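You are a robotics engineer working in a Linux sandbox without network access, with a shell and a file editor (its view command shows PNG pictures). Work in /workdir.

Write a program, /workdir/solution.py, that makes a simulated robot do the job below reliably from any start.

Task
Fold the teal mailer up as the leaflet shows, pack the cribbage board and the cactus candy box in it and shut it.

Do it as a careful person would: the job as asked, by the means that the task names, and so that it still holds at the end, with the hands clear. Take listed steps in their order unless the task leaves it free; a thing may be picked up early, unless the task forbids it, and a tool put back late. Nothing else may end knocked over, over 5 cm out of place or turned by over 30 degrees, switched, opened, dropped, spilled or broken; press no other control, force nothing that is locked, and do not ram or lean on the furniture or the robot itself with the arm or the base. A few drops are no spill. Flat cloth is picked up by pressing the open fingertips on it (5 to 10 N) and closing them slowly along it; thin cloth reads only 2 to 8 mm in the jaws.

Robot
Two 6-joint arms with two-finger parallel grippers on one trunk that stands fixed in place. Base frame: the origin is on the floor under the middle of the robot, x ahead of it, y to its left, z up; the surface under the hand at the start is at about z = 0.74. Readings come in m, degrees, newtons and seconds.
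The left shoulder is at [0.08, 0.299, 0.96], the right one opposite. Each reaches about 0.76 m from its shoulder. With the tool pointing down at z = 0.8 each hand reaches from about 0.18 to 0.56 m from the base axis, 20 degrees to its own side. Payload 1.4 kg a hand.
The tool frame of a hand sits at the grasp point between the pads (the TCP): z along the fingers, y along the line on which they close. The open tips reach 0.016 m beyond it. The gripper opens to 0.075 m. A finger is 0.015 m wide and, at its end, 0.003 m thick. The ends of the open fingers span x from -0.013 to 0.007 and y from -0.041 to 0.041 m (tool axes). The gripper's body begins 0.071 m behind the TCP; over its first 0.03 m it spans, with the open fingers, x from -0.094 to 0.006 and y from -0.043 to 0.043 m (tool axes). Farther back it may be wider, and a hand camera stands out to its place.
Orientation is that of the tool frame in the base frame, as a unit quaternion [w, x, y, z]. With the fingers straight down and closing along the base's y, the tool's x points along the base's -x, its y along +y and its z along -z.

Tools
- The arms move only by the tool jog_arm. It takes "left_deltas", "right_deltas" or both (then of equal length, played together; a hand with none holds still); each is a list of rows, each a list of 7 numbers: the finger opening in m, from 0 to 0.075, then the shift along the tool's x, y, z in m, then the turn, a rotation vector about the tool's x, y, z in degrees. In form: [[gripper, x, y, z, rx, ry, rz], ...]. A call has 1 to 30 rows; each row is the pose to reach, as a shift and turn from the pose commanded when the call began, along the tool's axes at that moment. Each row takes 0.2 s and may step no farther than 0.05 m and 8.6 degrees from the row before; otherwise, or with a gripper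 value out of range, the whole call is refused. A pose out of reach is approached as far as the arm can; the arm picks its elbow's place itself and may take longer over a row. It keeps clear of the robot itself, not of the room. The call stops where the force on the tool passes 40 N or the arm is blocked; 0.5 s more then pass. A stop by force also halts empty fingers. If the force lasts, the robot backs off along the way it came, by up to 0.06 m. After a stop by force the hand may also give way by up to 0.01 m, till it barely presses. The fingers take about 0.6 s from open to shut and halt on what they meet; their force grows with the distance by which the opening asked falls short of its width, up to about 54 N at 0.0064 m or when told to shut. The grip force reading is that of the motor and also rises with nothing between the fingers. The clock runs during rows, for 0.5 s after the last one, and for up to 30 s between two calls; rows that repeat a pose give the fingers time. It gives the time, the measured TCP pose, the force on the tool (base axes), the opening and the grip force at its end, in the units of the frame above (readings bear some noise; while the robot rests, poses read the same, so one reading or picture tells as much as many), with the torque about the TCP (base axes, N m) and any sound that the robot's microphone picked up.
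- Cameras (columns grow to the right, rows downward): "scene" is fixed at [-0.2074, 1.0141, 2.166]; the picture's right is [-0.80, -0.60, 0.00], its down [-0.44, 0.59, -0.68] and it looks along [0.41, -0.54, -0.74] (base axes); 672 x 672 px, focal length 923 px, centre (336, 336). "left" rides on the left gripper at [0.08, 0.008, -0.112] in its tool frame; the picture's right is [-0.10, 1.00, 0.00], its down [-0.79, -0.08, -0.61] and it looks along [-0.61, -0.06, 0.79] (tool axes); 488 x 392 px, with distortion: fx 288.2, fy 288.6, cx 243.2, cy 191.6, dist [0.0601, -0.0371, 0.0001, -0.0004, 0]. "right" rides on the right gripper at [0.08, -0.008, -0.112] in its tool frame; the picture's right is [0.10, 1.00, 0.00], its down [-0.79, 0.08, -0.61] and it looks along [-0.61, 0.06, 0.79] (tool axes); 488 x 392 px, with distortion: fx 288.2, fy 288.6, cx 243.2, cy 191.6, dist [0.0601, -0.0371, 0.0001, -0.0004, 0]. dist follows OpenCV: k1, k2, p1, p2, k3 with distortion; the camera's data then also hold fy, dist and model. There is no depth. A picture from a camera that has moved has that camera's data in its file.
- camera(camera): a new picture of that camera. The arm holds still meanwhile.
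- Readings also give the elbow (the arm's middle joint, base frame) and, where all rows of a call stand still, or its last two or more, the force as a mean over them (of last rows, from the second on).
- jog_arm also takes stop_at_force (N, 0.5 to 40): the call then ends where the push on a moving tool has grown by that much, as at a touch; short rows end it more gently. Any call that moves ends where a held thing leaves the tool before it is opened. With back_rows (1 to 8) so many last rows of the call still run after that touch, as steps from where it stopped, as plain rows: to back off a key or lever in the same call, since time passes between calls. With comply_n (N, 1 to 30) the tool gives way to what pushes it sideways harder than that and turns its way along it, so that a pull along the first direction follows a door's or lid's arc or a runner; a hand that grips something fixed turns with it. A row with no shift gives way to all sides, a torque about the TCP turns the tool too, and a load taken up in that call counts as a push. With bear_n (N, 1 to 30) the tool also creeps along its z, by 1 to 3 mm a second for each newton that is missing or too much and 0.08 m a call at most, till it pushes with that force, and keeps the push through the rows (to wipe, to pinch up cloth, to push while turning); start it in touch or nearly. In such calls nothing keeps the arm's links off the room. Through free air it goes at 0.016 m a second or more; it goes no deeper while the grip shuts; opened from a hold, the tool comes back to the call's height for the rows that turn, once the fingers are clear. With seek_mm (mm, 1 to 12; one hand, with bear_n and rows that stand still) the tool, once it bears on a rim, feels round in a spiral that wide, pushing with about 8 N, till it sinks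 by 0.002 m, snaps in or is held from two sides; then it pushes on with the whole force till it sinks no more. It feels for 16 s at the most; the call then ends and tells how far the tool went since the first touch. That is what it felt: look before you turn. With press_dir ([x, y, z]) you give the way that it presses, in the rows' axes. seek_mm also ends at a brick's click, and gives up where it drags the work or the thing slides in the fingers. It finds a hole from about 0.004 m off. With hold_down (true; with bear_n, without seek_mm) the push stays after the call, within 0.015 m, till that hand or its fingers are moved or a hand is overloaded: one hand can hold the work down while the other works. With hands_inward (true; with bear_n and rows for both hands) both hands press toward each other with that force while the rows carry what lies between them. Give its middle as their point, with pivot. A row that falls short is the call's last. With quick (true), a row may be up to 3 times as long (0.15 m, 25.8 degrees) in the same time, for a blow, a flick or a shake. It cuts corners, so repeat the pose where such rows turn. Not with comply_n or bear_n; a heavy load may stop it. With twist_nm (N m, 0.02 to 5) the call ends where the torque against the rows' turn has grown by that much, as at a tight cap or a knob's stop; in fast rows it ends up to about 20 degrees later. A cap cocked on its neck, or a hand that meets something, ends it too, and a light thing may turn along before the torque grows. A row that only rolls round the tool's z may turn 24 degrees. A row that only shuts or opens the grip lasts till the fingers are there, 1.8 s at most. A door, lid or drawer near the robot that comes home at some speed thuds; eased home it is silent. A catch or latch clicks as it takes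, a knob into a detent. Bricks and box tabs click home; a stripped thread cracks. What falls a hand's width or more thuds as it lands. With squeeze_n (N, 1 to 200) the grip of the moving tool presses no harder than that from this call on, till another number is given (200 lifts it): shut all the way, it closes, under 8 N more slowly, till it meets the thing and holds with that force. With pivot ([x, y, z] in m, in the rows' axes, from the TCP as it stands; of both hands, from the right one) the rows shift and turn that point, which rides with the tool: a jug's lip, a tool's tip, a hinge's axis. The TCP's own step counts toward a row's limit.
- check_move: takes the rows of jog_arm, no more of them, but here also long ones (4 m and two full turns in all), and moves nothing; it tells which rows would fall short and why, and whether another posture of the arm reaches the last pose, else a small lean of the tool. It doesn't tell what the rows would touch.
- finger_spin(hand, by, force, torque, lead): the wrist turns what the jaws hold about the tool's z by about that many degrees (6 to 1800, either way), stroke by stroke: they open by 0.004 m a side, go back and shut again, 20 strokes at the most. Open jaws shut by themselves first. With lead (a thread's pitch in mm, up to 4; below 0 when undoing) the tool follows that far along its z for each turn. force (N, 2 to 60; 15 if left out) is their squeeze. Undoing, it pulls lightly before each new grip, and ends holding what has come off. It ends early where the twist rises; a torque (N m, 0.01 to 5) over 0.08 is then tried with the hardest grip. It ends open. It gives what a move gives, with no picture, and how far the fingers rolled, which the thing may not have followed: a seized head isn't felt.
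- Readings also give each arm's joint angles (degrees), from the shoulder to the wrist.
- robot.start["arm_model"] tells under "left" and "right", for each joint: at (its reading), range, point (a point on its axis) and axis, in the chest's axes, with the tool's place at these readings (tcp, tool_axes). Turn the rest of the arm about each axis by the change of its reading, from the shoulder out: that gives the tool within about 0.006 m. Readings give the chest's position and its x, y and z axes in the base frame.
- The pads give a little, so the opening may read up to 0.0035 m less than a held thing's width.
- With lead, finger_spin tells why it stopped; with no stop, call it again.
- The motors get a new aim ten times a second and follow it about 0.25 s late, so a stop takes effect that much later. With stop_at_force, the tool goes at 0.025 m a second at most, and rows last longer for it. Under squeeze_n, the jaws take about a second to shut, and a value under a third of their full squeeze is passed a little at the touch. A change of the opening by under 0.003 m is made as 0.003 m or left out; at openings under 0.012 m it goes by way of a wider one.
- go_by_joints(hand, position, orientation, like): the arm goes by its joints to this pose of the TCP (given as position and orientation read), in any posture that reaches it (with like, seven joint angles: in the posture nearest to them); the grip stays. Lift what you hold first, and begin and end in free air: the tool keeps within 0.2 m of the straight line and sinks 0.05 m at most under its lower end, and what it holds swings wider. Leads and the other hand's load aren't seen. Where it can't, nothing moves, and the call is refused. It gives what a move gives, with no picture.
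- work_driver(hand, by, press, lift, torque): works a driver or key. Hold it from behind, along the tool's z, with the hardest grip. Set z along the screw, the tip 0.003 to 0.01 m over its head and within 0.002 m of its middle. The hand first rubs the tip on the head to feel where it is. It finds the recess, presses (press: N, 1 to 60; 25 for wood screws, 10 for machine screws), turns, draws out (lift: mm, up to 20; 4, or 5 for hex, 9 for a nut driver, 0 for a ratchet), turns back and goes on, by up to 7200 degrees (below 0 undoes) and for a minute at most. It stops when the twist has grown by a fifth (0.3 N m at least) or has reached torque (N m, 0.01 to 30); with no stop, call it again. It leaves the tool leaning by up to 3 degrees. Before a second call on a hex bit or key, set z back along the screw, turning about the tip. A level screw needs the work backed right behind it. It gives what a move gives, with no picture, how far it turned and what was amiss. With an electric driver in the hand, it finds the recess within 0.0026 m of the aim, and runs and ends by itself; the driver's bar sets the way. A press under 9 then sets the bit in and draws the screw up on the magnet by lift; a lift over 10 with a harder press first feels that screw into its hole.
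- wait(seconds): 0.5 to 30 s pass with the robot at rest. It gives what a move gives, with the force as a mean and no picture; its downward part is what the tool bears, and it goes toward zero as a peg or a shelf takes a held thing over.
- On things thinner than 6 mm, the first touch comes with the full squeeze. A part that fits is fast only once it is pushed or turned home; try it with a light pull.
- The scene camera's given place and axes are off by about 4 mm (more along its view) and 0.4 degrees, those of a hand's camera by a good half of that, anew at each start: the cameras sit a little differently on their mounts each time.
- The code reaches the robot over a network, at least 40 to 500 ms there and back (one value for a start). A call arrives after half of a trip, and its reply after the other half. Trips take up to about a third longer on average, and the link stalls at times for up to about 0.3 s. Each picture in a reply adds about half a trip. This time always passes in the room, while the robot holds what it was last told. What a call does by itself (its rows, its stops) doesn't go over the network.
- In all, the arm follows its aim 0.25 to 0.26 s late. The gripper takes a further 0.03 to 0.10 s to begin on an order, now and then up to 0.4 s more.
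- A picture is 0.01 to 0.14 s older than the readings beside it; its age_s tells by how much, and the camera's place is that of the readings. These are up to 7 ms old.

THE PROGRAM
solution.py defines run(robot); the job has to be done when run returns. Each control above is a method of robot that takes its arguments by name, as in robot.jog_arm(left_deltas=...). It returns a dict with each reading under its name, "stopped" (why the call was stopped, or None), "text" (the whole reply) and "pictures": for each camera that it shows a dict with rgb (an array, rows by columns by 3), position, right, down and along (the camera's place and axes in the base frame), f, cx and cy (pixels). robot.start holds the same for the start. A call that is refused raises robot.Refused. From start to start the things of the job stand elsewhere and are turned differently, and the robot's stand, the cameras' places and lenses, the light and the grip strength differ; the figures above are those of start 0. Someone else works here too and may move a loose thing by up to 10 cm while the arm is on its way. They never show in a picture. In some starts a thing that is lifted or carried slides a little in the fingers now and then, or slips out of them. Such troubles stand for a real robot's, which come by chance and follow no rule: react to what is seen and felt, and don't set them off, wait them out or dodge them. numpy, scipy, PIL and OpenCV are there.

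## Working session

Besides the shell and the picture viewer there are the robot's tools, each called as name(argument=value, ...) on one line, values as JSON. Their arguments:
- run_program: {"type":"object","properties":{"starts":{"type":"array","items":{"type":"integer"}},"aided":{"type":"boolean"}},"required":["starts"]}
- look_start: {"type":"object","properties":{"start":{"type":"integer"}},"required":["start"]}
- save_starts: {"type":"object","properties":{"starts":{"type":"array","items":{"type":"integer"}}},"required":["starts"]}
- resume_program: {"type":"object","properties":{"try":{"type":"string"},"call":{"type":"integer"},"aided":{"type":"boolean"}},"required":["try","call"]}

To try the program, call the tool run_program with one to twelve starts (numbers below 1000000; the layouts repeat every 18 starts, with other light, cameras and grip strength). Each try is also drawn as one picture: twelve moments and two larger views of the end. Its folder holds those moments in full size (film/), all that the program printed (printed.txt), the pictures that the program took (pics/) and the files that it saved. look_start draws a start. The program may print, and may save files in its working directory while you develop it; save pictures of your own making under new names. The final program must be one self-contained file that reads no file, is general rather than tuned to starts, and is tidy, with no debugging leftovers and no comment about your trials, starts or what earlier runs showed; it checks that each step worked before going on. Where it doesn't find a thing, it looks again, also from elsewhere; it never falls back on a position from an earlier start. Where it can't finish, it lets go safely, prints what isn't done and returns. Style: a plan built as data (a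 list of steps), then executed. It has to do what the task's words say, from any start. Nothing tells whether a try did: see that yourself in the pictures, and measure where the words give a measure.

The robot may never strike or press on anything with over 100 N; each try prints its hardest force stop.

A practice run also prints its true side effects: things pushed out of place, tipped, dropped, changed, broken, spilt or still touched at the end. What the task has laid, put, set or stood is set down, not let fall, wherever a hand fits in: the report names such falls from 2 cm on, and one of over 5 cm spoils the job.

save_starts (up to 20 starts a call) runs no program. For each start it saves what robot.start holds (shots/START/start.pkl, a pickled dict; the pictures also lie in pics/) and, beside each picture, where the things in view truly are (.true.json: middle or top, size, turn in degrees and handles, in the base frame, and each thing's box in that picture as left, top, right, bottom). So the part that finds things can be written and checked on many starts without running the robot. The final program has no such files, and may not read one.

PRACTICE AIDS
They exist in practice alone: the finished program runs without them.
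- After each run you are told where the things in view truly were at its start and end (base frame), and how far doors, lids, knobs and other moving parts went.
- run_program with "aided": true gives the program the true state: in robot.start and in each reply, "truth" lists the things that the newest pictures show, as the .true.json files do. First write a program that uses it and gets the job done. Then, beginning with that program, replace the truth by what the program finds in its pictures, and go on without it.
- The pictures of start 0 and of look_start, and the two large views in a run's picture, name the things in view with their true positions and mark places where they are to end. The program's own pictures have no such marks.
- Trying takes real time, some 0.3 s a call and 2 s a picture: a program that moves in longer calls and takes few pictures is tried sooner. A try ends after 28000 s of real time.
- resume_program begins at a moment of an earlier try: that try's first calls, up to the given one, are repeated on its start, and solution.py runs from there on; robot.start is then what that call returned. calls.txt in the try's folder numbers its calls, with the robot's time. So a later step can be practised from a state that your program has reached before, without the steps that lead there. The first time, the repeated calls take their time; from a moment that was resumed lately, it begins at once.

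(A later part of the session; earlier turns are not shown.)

View /workdir/pics/all0.png

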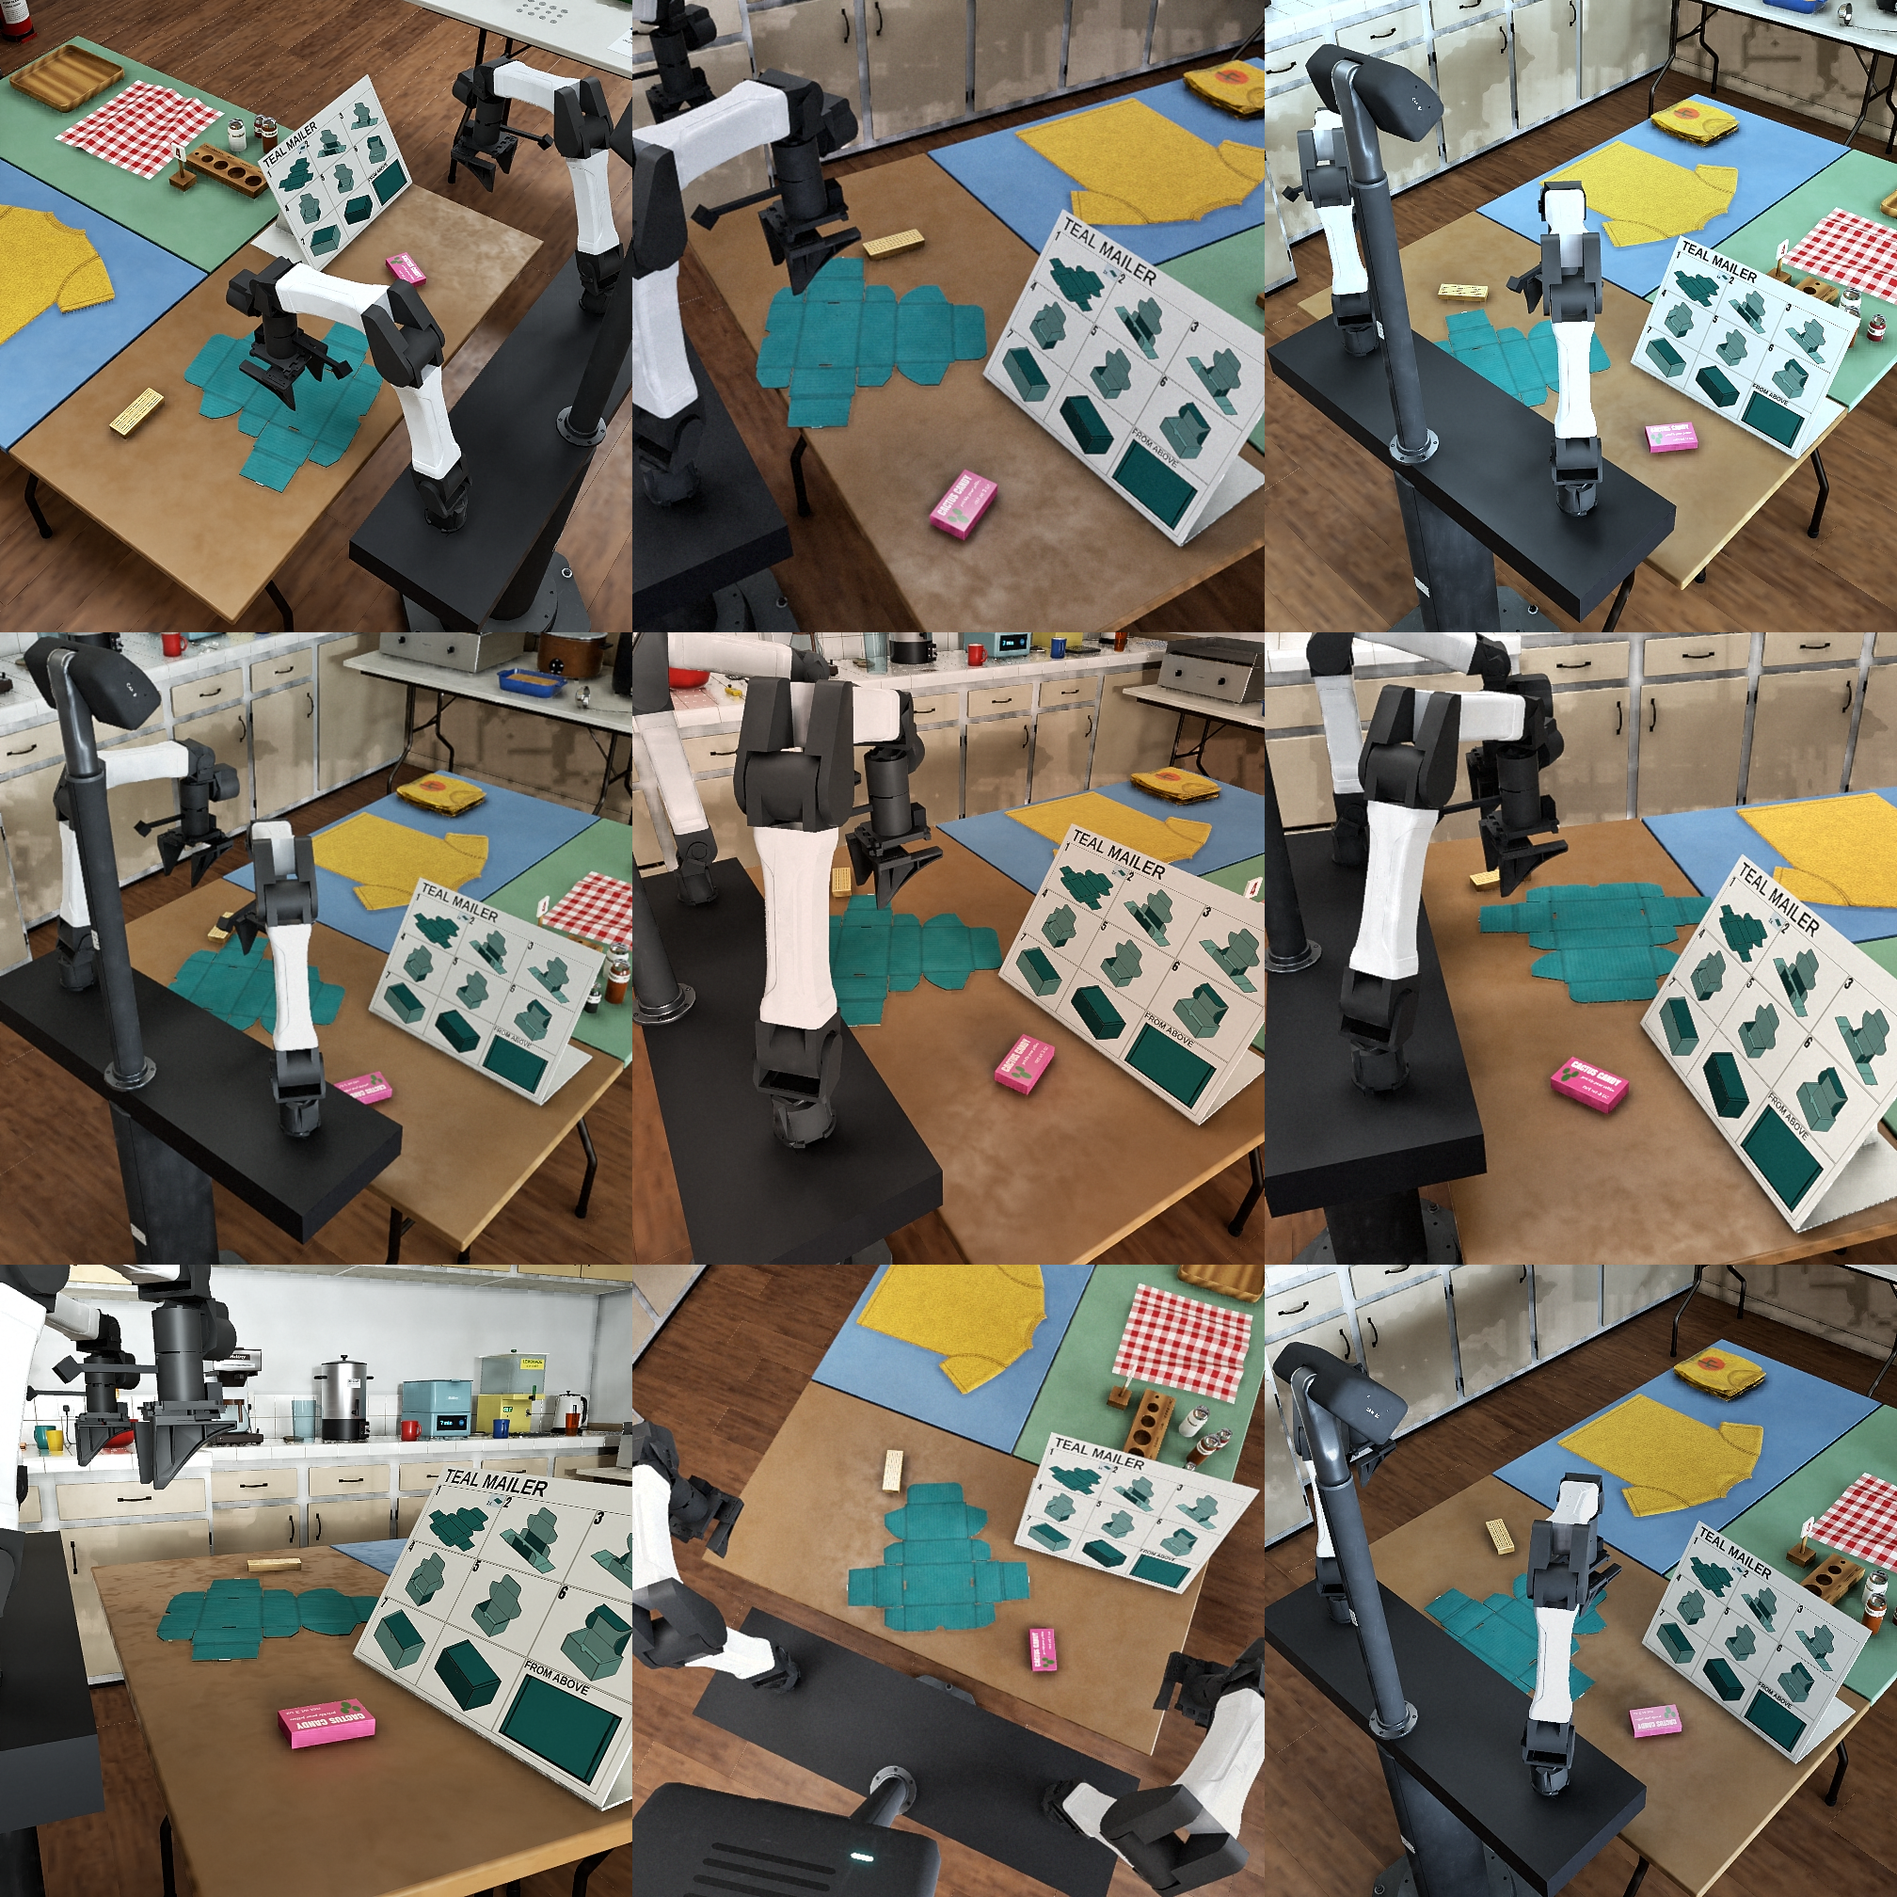

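View /workdir/pics/all1.png

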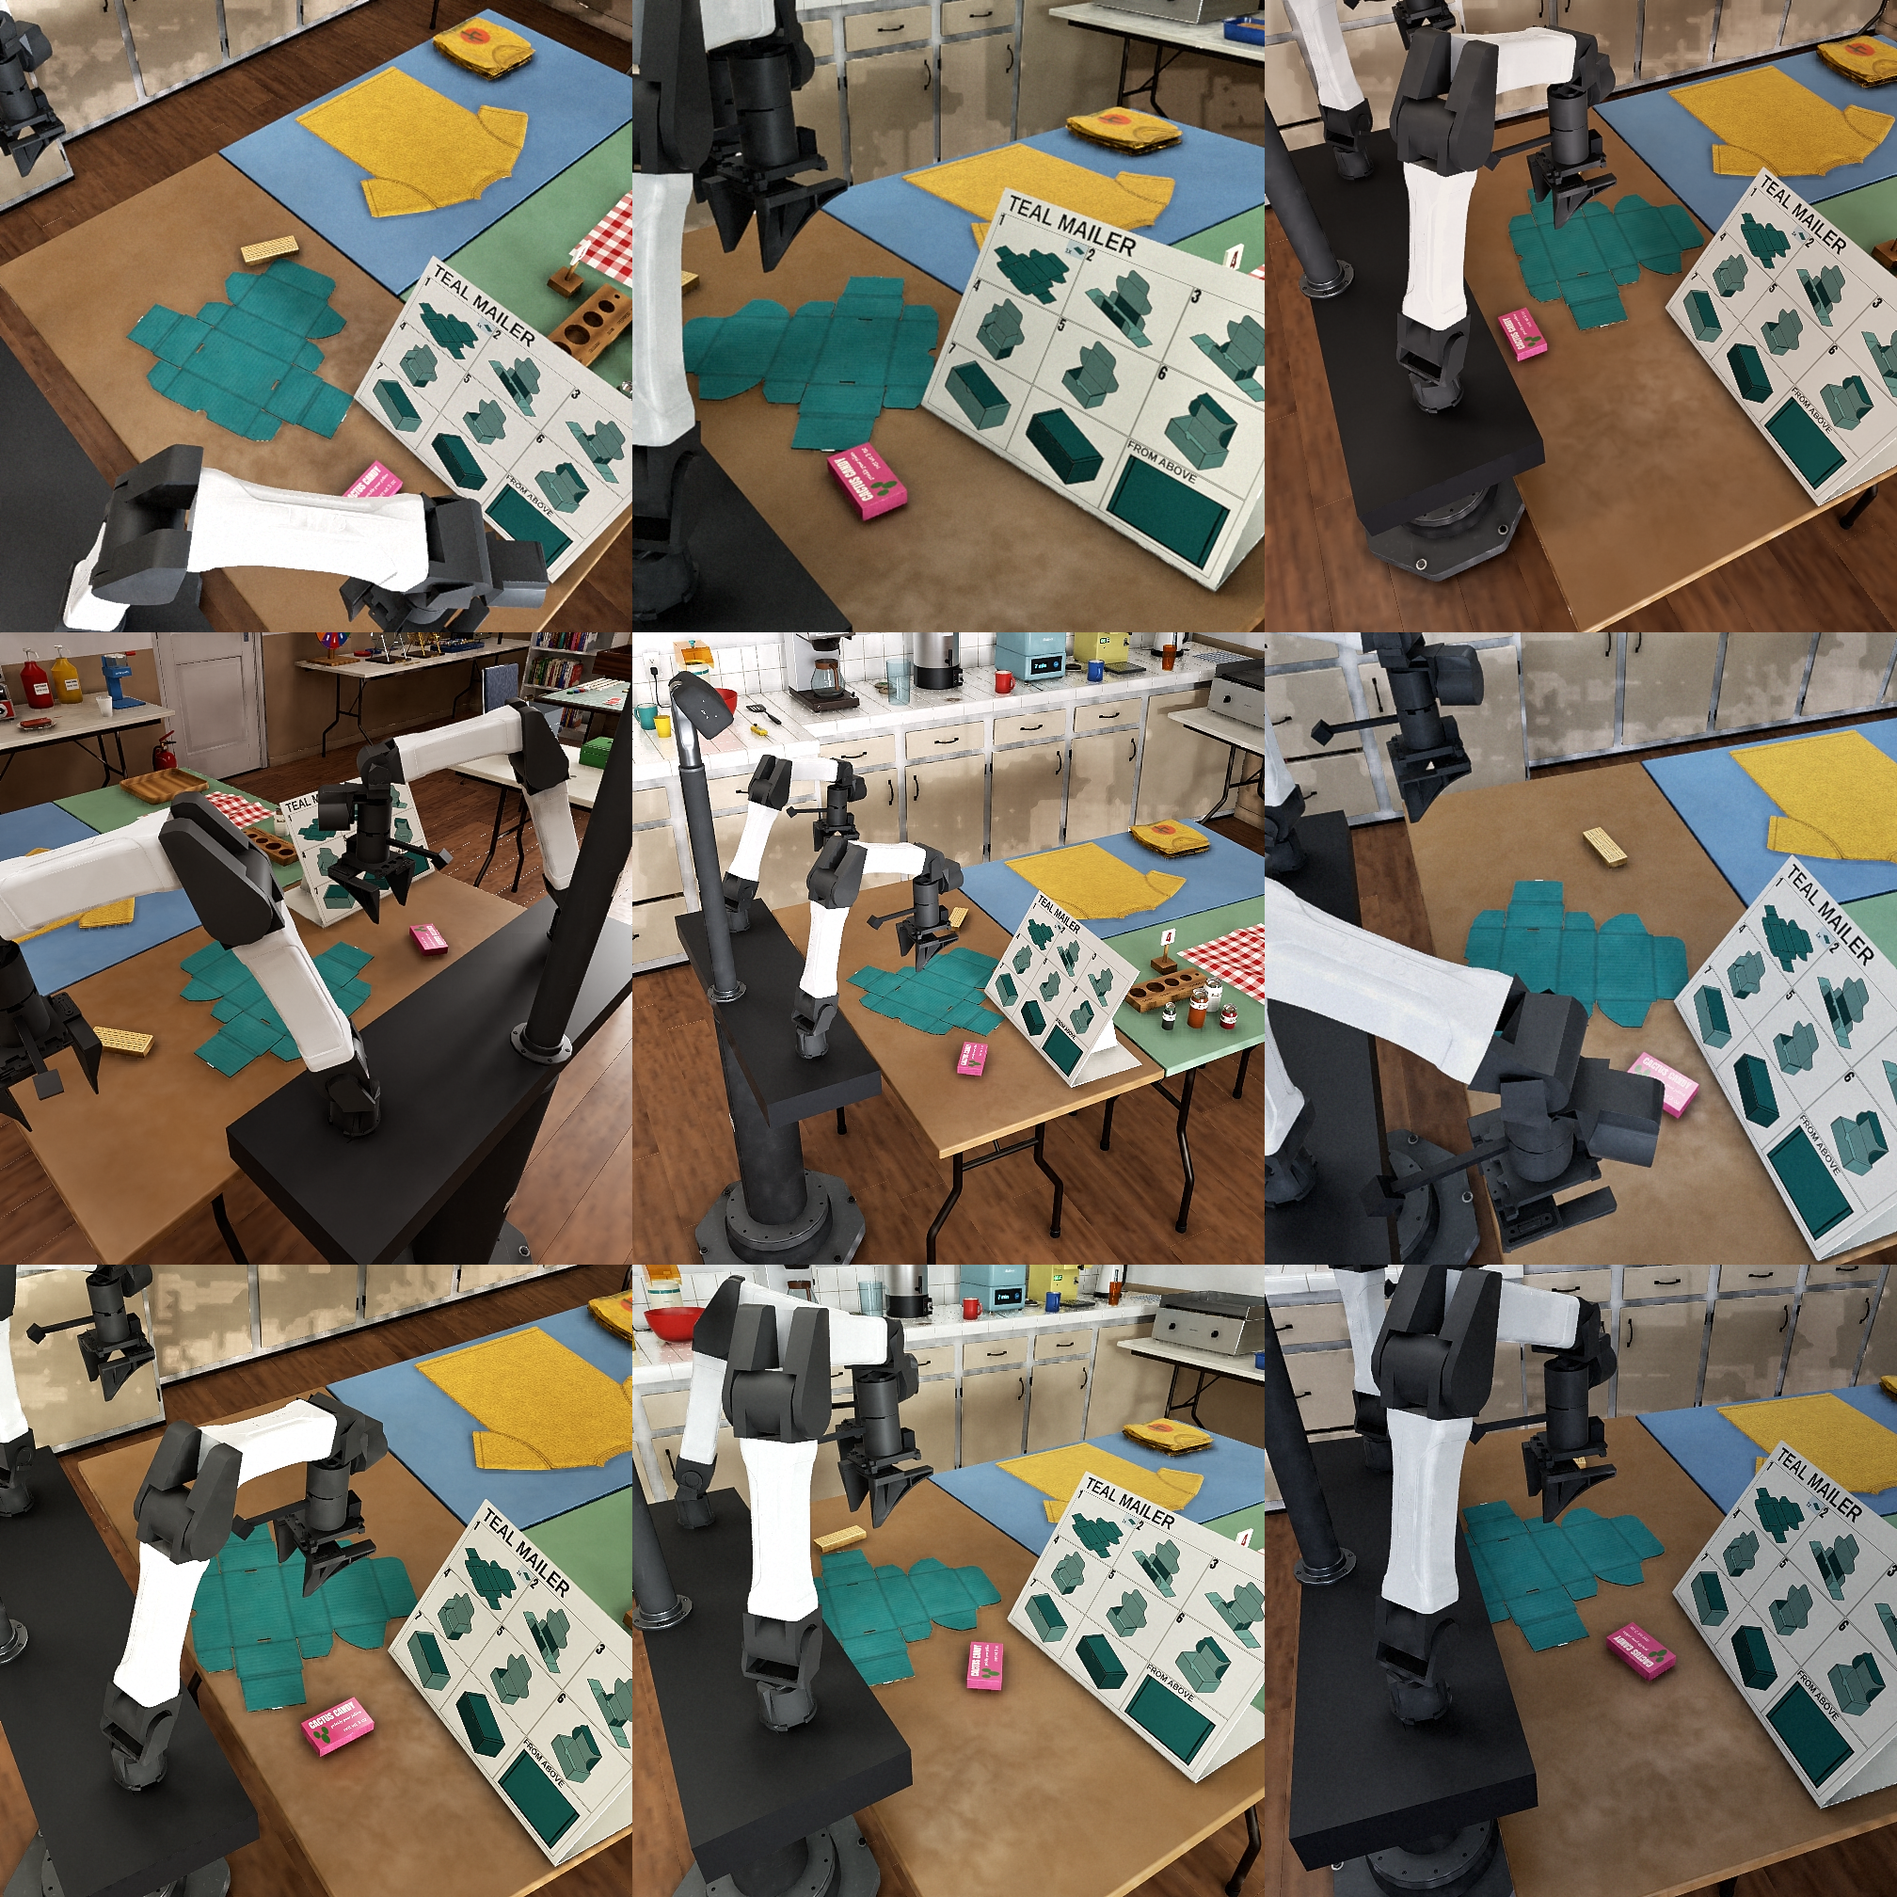

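```bash
cd /workdir; python3 - <<'E'
from PIL import Image
im=Image.open('shots/10/pics/000_scene.png').crop((300,190,672,640)).resize((372*4,450*4),Image.LANCZOS)
im.save('pics/leaf.png')
E
```

```text
(no output)
```

View /workdir/pics/leaf.png

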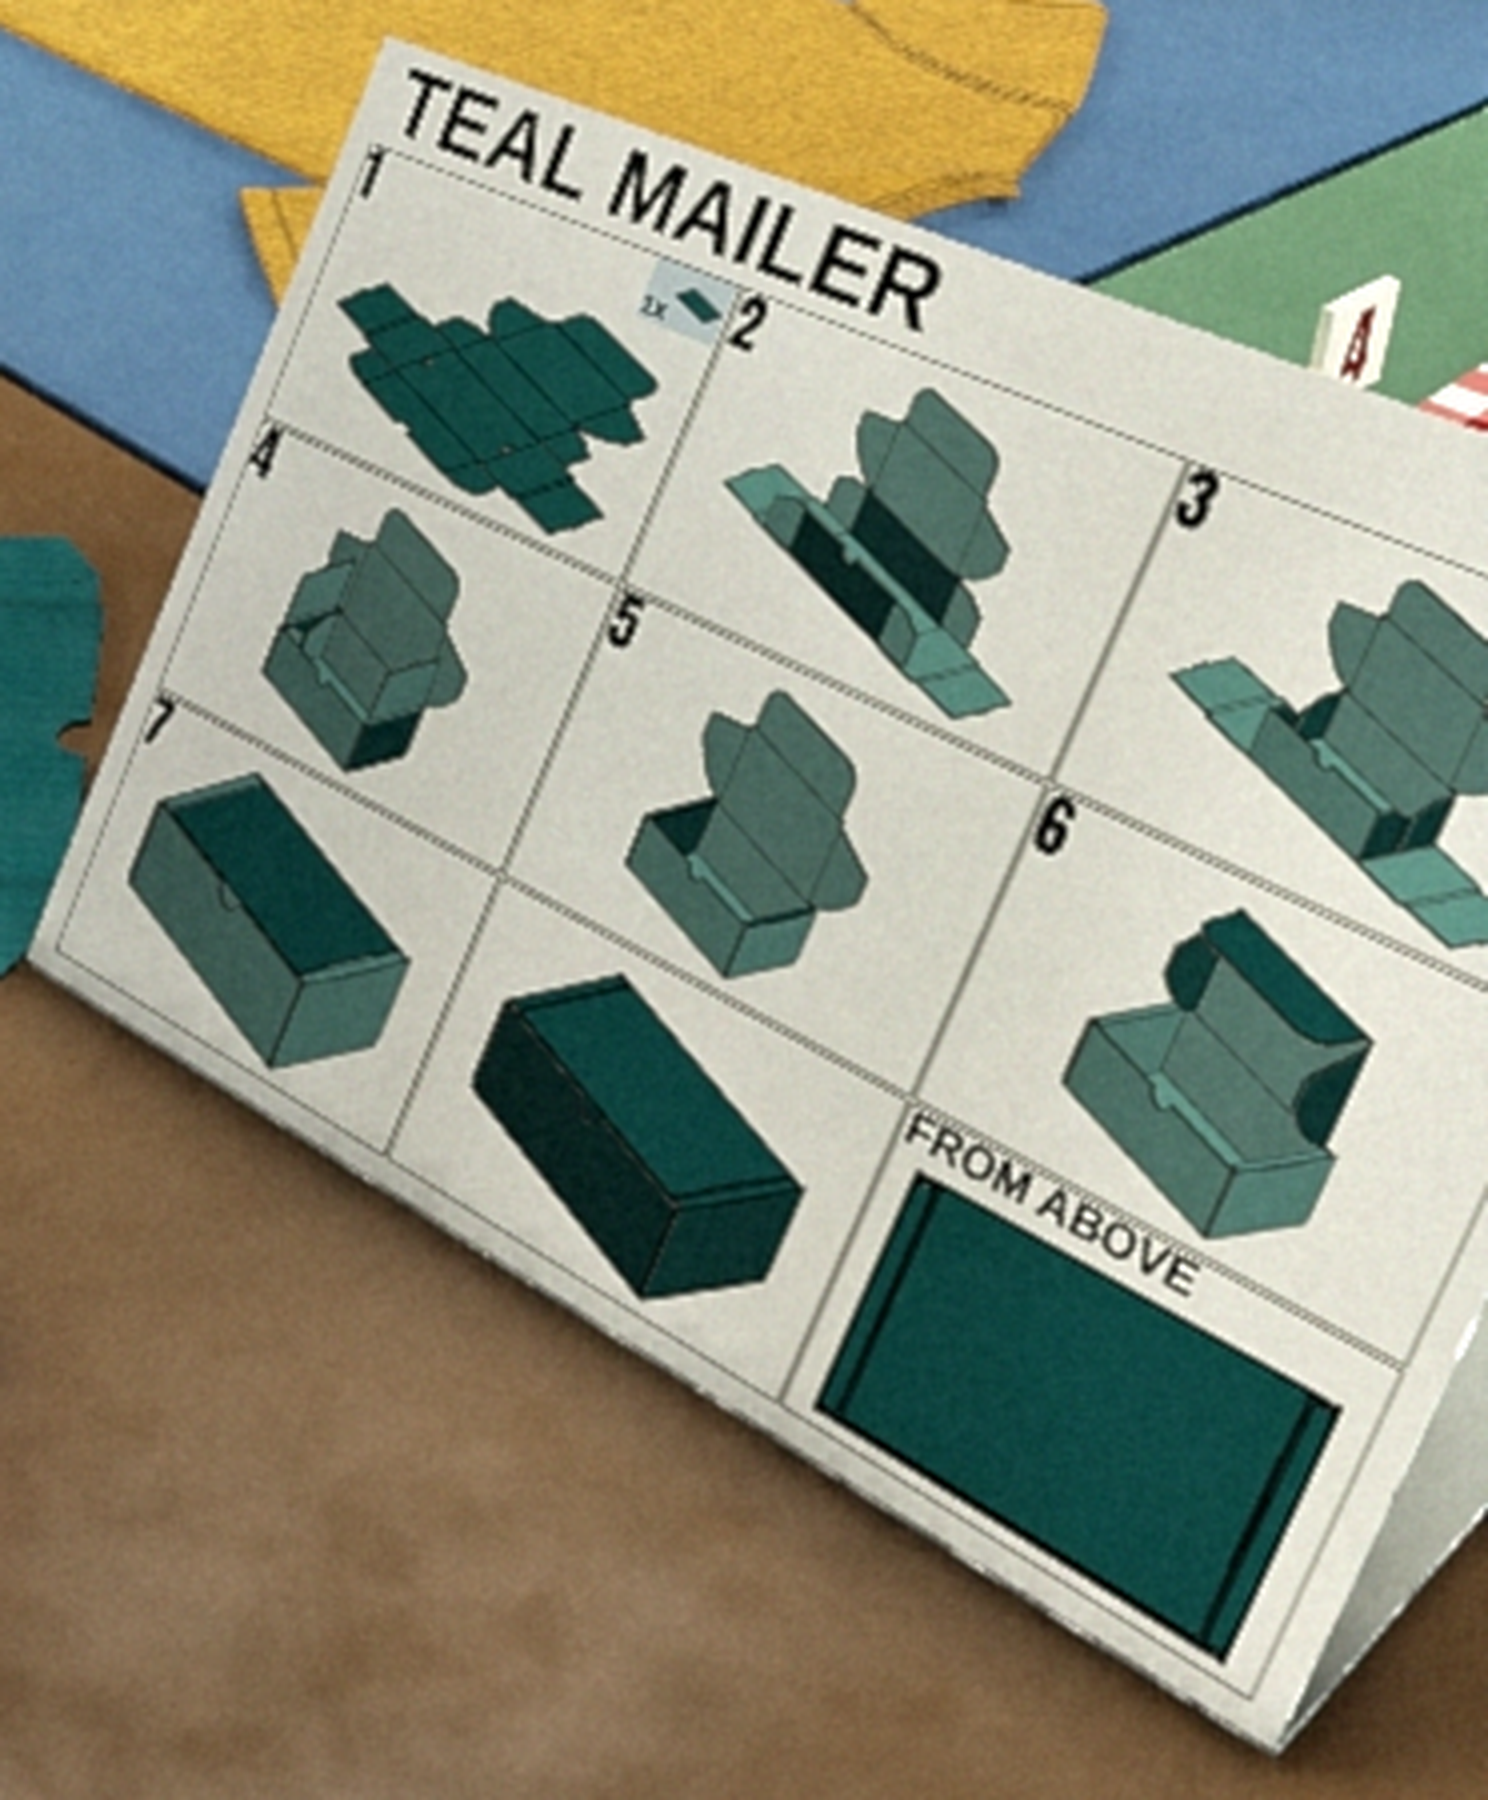

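```bash
cd /workdir; python3 - <<'E'
import pickle,json
import numpy as np, collections
D=collections.defaultdict(list)
for i in range(18):
    T={}
    for c in ['left','right','scene']:
        for t in json.load(open(f'shots/{i}/pics/000_{c}.true.json'))['things']: T[t['name']]=t
    m=T['teal mailer']; c=np.array(m['centre']); y=np.radians(m['yaw'])
    # refine yaw using far parts
    ex=np.array([np.cos(y),np.sin(y),0]); ey=np.array([-np.sin(y),np.cos(y),0])
    R=np.array([ex,ey,[0,0,1]])
    for n,t in T.items():
        if 'moves' in t:
            D[n].append(np.r_[R@(np.array(t['centre'])-c),R@(np.array(t['pivot'])-c),R@np.array(t['axis']), R@(np.array(t['handles'][0])-c) if 'handles' in t else [0,0,0], t['now'],t['shut_open']])
    print(i,len(T),[n for n in T if 'teal' not in n])
np.set_printoptions(precision=1,suppress=True,linewidth=200)
for n,v in sorted(D.items()):
    v=np.array(v); m=v.mean(0)
    print(f'{n:32s}',len(v),'c',m[:3]*1000,'piv',m[3:6]*1000,'ax',m[6:9],'h',m[9:12]*1000,m[12:])
E
```

```text
0 16 ['cribbage board', 'cactus candy box']
1 16 ['cribbage board', 'cactus candy box']
2 16 ['cribbage board', 'cactus candy box']
3 16 ['cribbage board', 'cactus candy box']
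4 16 ['cribbage board', 'cactus candy box']
5 16 ['cribbage board', 'cactus candy box']
6 16 ['cribbage board', 'cactus candy box']
7 10 ['cribbage board', 'cactus candy box', 'mailer leaflet']
8 16 ['cribbage board', 'cactus candy box']
9 7 ['cribbage board', 'cactus candy box', 'mailer leaflet']
10 16 ['cribbage board', 'cactus candy box']
11 16 ['cribbage board', 'cactus candy box']
12 16 ['cribbage board', 'cactus candy box']
13 16 ['cribbage board', 'cactus candy box']
14 16 ['cribbage board', 'cactus candy box']
15 16 ['cribbage board', 'cactus candy box']
16 16 ['cribbage board', 'cactus candy box']
17 16 ['cribbage board', 'cactus candy box']
teal mailer back wall            16 c [ 0.1 83.4  0. ] piv [-0.2 51.7  0. ] ax [1. 0. 0.] h [0. 0. 0.] [ 0. 90.  0.]
teal mailer front wall           14 c [ -0.1 -82.7   0. ] piv [ -0.  -51.4   0. ] ax [-1.  0.  0.] h [0. 0. 0.] [ 0. 90.  0.]
teal mailer left back ear        12 c [-107.5   81.6    0. ] piv [-84.7  83.9   0. ] ax [-0.  1.  0.] h [-124.3   78.1    0. ] [ 0. 90.  0.]
teal mailer left front ear       14 c [-107.5  -81.4    0. ] piv [-85.  -83.6   0. ] ax [-0.  1.  0.] h [-124.4  -77.5    0. ] [ 0. 90.  0.]
teal mailer left inner wall      12 c [-188.6    0.1    0. ] piv [-158.1    0.2    0. ] ax [-0.  1.  0.] h [-212.1   -0.1    0. ] [ 0. 90.  0.]
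teal mailer left lid wing        4 c [-100.6  164.     0. ] piv [-77.7 162.8   0. ] ax [-0.  1.  0.] h [-123.5  174.     0. ] [ 0. 90.  0.]
teal mailer left outer wall      14 c [-120.1    0.3    0. ] piv [-88.4   0.1   0. ] ax [-0.  1.  0.] h [0. 0. 0.] [ 0. 90.  0.]
teal mailer left wall top        11 c [-155.1    0.1    0. ] piv [-151.4   -0.     0. ] ax [-0.  1.  0.] h [0. 0. 0.] [ 0. 90.  0.]
teal mailer lid                  10 c [  0.1 164.6   0. ] piv [  0.  114.6   0. ] ax [1. 0. 0.] h [0. 0. 0.] [ 0. 90.  0.]
teal mailer right back ear       16 c [107.6  81.6   0. ] piv [85.  83.7  0. ] ax [ 0. -1.  0.] h [124.4  77.9   0. ] [ 0. 90.  0.]
teal mailer right front ear      14 c [107.6 -81.6   0. ] piv [ 84.9 -83.8   0. ] ax [ 0. -1.  0.] h [124.4 -77.7   0. ] [ 0. 90.  0.]
teal mailer right inner wall     14 c [189.   -0.1   0. ] piv [158.1  -0.1   0. ] ax [-0. -1.  0.] h [212.2  -0.1   0. ] [ 0. 90.  0.]
teal mailer right lid wing       12 c [100.1 164.3   0. ] piv [ 77.1 162.8   0. ] ax [ 0. -1.  0.] h [123.  173.9   0. ] [ 0. 90.  0.]
teal mailer right outer wall     16 c [119.9   0.1   0. ] piv [88.3  0.1  0. ] ax [ 0. -1.  0.] h [0. 0. 0.] [ 0. 90.  0.]
teal mailer right wall top       15 c [154.8  -0.1   0. ] piv [151.3   0.    0. ] ax [ 0. -1.  0.] h [0. 0. 0.] [ 0. 90.  0.]
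teal mailer tuck flap            6 c [  0.1 242.1   0. ] piv [ -0.2 214.    0. ] ax [1. 0. 0.] h [  0.1 262.2   0. ] [ 0. 90.  0.]
```

```bash
mkdir -p /workdir/dev; cd /workdir; cat > solution.py <<'E'
import numpy as np, time, os, sys
from scipy.spatial.transform import Rotation as Rot
def run(robot):
    print(os.getcwd(), os.listdir('.'), os.path.exists('/workdir/dev'))
    print([a for a in dir(robot) if not a.startswith('_')])
    print(robot.start.keys())
    t=time.time()
    r=robot.jog_arm(left_deltas=[[0.075,0,0,-0.02*i,0,0,0] for i in range(1,4)])
    print(time.time()-t, r['text'], r.keys(), r['pictures'].keys())
    t=time.time()
    r=robot.camera(camera='left')
    print(time.time()-t, r['text'], r.keys(), r['pictures'].keys())
    r=robot.check_move(left_deltas=[[0.075,0,0,-0.5,0,0,0]])
    print(r['text'], r.keys())
    r=robot.go_by_joints(hand='left',position=[0.35,0.2,1.08],orientation=[0,0.3,0.95,0])
    print(r['text'], r.keys())
    r=robot.camera(camera='left')
    r=robot.wait(seconds=1)
    print(r['text'], r.keys())
    print(r.get('truth'))
E
```

```text
(no output)
```

run_program(starts=[0], aided=true)

```text
start 0: the program crashed; ended at 3 s after 4 calls; force stops 0; side effects: none; picture: runs/002_start0/film.png
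truly, at the start (base frame, m): teal mailer middle [0.438, 0.17, 0.741], turned -80.0 degrees; cribbage board middle [0.697, 0.408, 0.748], turned -89.0 degrees; teal mailer inside top [0.442, 0.17, 0.743], turned -80.0 degrees; cactus candy box middle [0.48, -0.247, 0.749], turned 151.0 degrees; teal mailer left front ear middle [0.339, 0.261, 0.741], turned to -0.0 degrees (shut 90.0, open 0.0); teal mailer left outer wall middle [0.417, 0.288, 0.741], turned to -0.0 degrees (shut 90.0, open 0.0); teal mailer left wall top middle [0.411, 0.322, 0.741], turned to -0.0 degrees (shut 90.0, open 0.0); teal mailer left inner wall middle [0.405, 0.355, 0.741], turned to -0.0 degrees (shut 90.0, open 0.0); teal mailer front wall middle [0.357, 0.155, 0.741], turned to 0.0 degrees (shut 90.0, open 0.0); teal mailer left back ear middle [0.499, 0.29, 0.741], turned to 0.0 degrees (shut 90.0, open 0.0); teal mailer back wall middle [0.52, 0.185, 0.741], turned to -0.0 degrees (shut 90.0, open 0.0); teal mailer left lid wing middle [0.582, 0.298, 0.741], turned to 0.0 degrees (shut 90.0, open 0.0); teal mailer right front ear middle [0.377, 0.049, 0.741], turned to -0.0 degrees (shut 90.0, open 0.0); teal mailer lid middle [0.6, 0.199, 0.741], turned to -0.0 degrees (shut 90.0, open 0.0); teal mailer right outer wall middle [0.46, 0.052, 0.741], turned to -0.0 degrees (shut 90.0, open 0.0); teal mailer right back ear middle [0.538, 0.079, 0.741], turned to 0.0 degrees (shut 90.0, open 0.0)
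truly, at the end (base frame, m): teal mailer middle [0.438, 0.17, 0.741], turned -80.0 degrees; cribbage board middle [0.697, 0.408, 0.748], turned -89.0 degrees; teal mailer inside top [0.442, 0.17, 0.743], turned -80.0 degrees; cactus candy box middle [0.48, -0.247, 0.749], turned 151.0 degrees; teal mailer left front ear middle [0.339, 0.261, 0.741], turned to -0.0 degrees (shut 90.0, open 0.0); teal mailer left outer wall middle [0.417, 0.288, 0.741], turned to -0.0 degrees (shut 90.0, open 0.0); teal mailer left wall top middle [0.411, 0.322, 0.741], turned to -0.0 degrees (shut 90.0, open 0.0); teal mailer left inner wall middle [0.405, 0.355, 0.741], turned to -0.0 degrees (shut 90.0, open 0.0); teal mailer front wall middle [0.357, 0.155, 0.741], turned to 0.0 degrees (shut 90.0, open 0.0); teal mailer left back ear middle [0.499, 0.29, 0.741], turned to 0.0 degrees (shut 90.0, open 0.0); teal mailer back wall middle [0.52, 0.185, 0.741], turned to -0.0 degrees (shut 90.0, open 0.0); teal mailer left lid wing middle [0.582, 0.298, 0.741], turned to 0.0 degrees (shut 90.0, open 0.0); teal mailer right front ear middle [0.377, 0.049, 0.741], turned to -0.0 degrees (shut 90.0, open 0.0); teal mailer right outer wall middle [0.46, 0.052, 0.741], turned to -0.0 degrees (shut 90.0, open 0.0); teal mailer lid middle [0.6, 0.199, 0.741], turned to -0.0 degrees (shut 90.0, open 0.0); teal mailer right back ear middle [0.538, 0.079, 0.741], turned to 0.0 degrees (shut 90.0, open 0.0)
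truly, parts that move: teal mailer left front ear turns from 90 (shut) to 0 (open) degrees: -0 at the start, -0 to -0 on the way, -0 at the end; teal mailer left outer wall turns from 90 (shut) to 0 (open) degrees: -0 at the start, -0 to -0 on the way, -0 at the end; teal mailer left wall top turns from 90 (shut) to 0 (open) degrees: -0 at the start, -0 to -0 on the way, -0 at the end; teal mailer left inner wall turns from 90 (shut) to 0 (open) degrees: -0 at the start, -0 to -0 on the way, -0 at the end; teal mailer front wall turns from 90 (shut) to 0 (open) degrees: 0 at the start, 0 to 0 on the way, 0 at the end; teal mailer left back ear turns from 90 (shut) to 0 (open) degrees: 0 at the start, 0 to 0 on the way, 0 at the end; teal mailer back wall turns from 90 (shut) to 0 (open) degrees: -0 at the start, -0 to -0 on the way, -0 at the end; teal mailer left lid wing turns from 90 (shut) to 0 (open) degrees: 0 at the start, 0 to 0 on the way, 0 at the end
_force', 'left_joint angles', 'left_elbow', 'right_position', 'right_orientation', 'right_wrist_force', 'right_torque', 'right_finger_gap', 'right_finger_force', 'right_joint angles', 'right_elbow', 'chest position', 'chest axes', 'truth', 'pictures', 'arm_model'])
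0.5445690155029297 time: 1.4
left_position: [0.3623, 0.2843, 1.0094]
left_orientation: [0.001, 0.002, 1.0, -0.002]
left_wrist_force: [-0.9, 1.0, -0.9]
left_torque: [-0.01, -0.02, -0.01]
left_finger_gap: 0.0749
left_finger_force: 0.0
left_joint angles: [2.5, 16.9, 0.0, 78.4, 84.6, 89.8, 2.3]
left_elbow: [0.1571, 0.296, 1.2131]
right_position: [0.3762, -0.4466, 0.9482]
right_orientation: [0.003, 0.0, 1.0, -0.009]
right_wrist_force: [0.6, 0.5, -0.1]
right_torque: [-0.01, 0.0, 0.0]
right_finger_gap: 0.0749
right_finger_force: 0.0
right_joint angles: [-21.8, 25.6, 0.0, 80.3, 73.4, 90.8, -21.8]
right_elbow: [0.1841, -0.3499, 1.198]
left joints allow a turn about the tool's z of: [120.0, -120.0]
chest position: [-0.0, -0.0002, 0.96]
chest axes: [[1.0, 0.0, 0.0], [0.0, 1.0, 0.0], [0.0, 0.0, 1.0]] dict_keys(['stopped', 'text', 'time', 'left_position', 'left_orientation', 'left_wrist_force', 'left_torque', 'left_finger_gap', 'left_finger_force', 'left_joint angles', 'left_elbow', 'right_position', 'right_orientation', 'right_wrist_force', 'right_torque', 'right_finger_gap', 'right_finger_force', 'right_joint angles', 'right_elbow', "left joints allow a turn about the tool's z of", 'chest position', 'chest axes', 'truth', 'pictures']) dict_keys([])
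0.5876128673553467 taken dict_keys(['stopped', 'text', 'taken', 'truth', 'pictures']) dict_keys(['left'])
left hand would fall short: row 1 (row 1: joint 4 at its end (1 is at the shoulder); short by 0.489 m and 0.0 degrees; no clear posture reaches the last pose from here) dict_keys(['stopped', 'text', 'left hand would fall short', 'truth', 'pictures'])
Traceback (most recent call last):
  File "solution.py", line 15, in run
    r=robot.go_by_joints(hand='left',position=[0.35,0.2,1.08],orientation=[0,0.3,0.95,0])
Refused: it found no way there; nothing moved
```

```bash
cd /workdir; ls -R runs/002_start0; head -c 700 runs/002_start0/printed.txt; echo; cat runs/002_start0/calls.txt | cut -c1-200
```

```text
runs/002_start0:
calls.txt
film
film.png
pics
printed.txt
solution.py

runs/002_start0/film:
00_0s.png
01_0s.png
02_0s.png
03_0s.png
04_0s.png
05_0s.png
06_3s.png
07_3s.png
08_3s.png
09_3s.png
10_3s.png
11_3s.png

runs/002_start0/pics:
000_left.json
000_left.png
000_right.json
000_right.png
000_scene.json
000_scene.png
002_left.json
002_left.png
/workdir/runs/002_start0 ['.link', 'solution.py', 'printed.txt', 'pics'] True
['Refused', 'start']
dict_keys(['stopped', 'text', 'time', 'left_position', 'left_orientation', 'left_wrist_force', 'left_torque', 'left_finger_gap', 'left_finger_force', 'left_joint angles', 'left_elbow', 'right_position', 'right_orientation', 'right_wrist_force', 'right_torque', 'right_finger_gap', 'right_finger_force', 'right_joint angles', 'right_elbow', 'chest position', 'chest axes', 'truth', 'pictures', 'arm_model'])
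0.5445690155029297 time: 1.4
left_position: [0.3623, 0.2843, 1.0094]
left_orientation: [0.001, 0.002, 1.0, -0.002]
left_wrist_force: [-0.9, 1.0, -0.9]
left_torque: [-0.01, -0.02, -0.01]
left_fin
1 1.4 s jog_arm
2 1.9 s camera
3 2.5 s check_move
```

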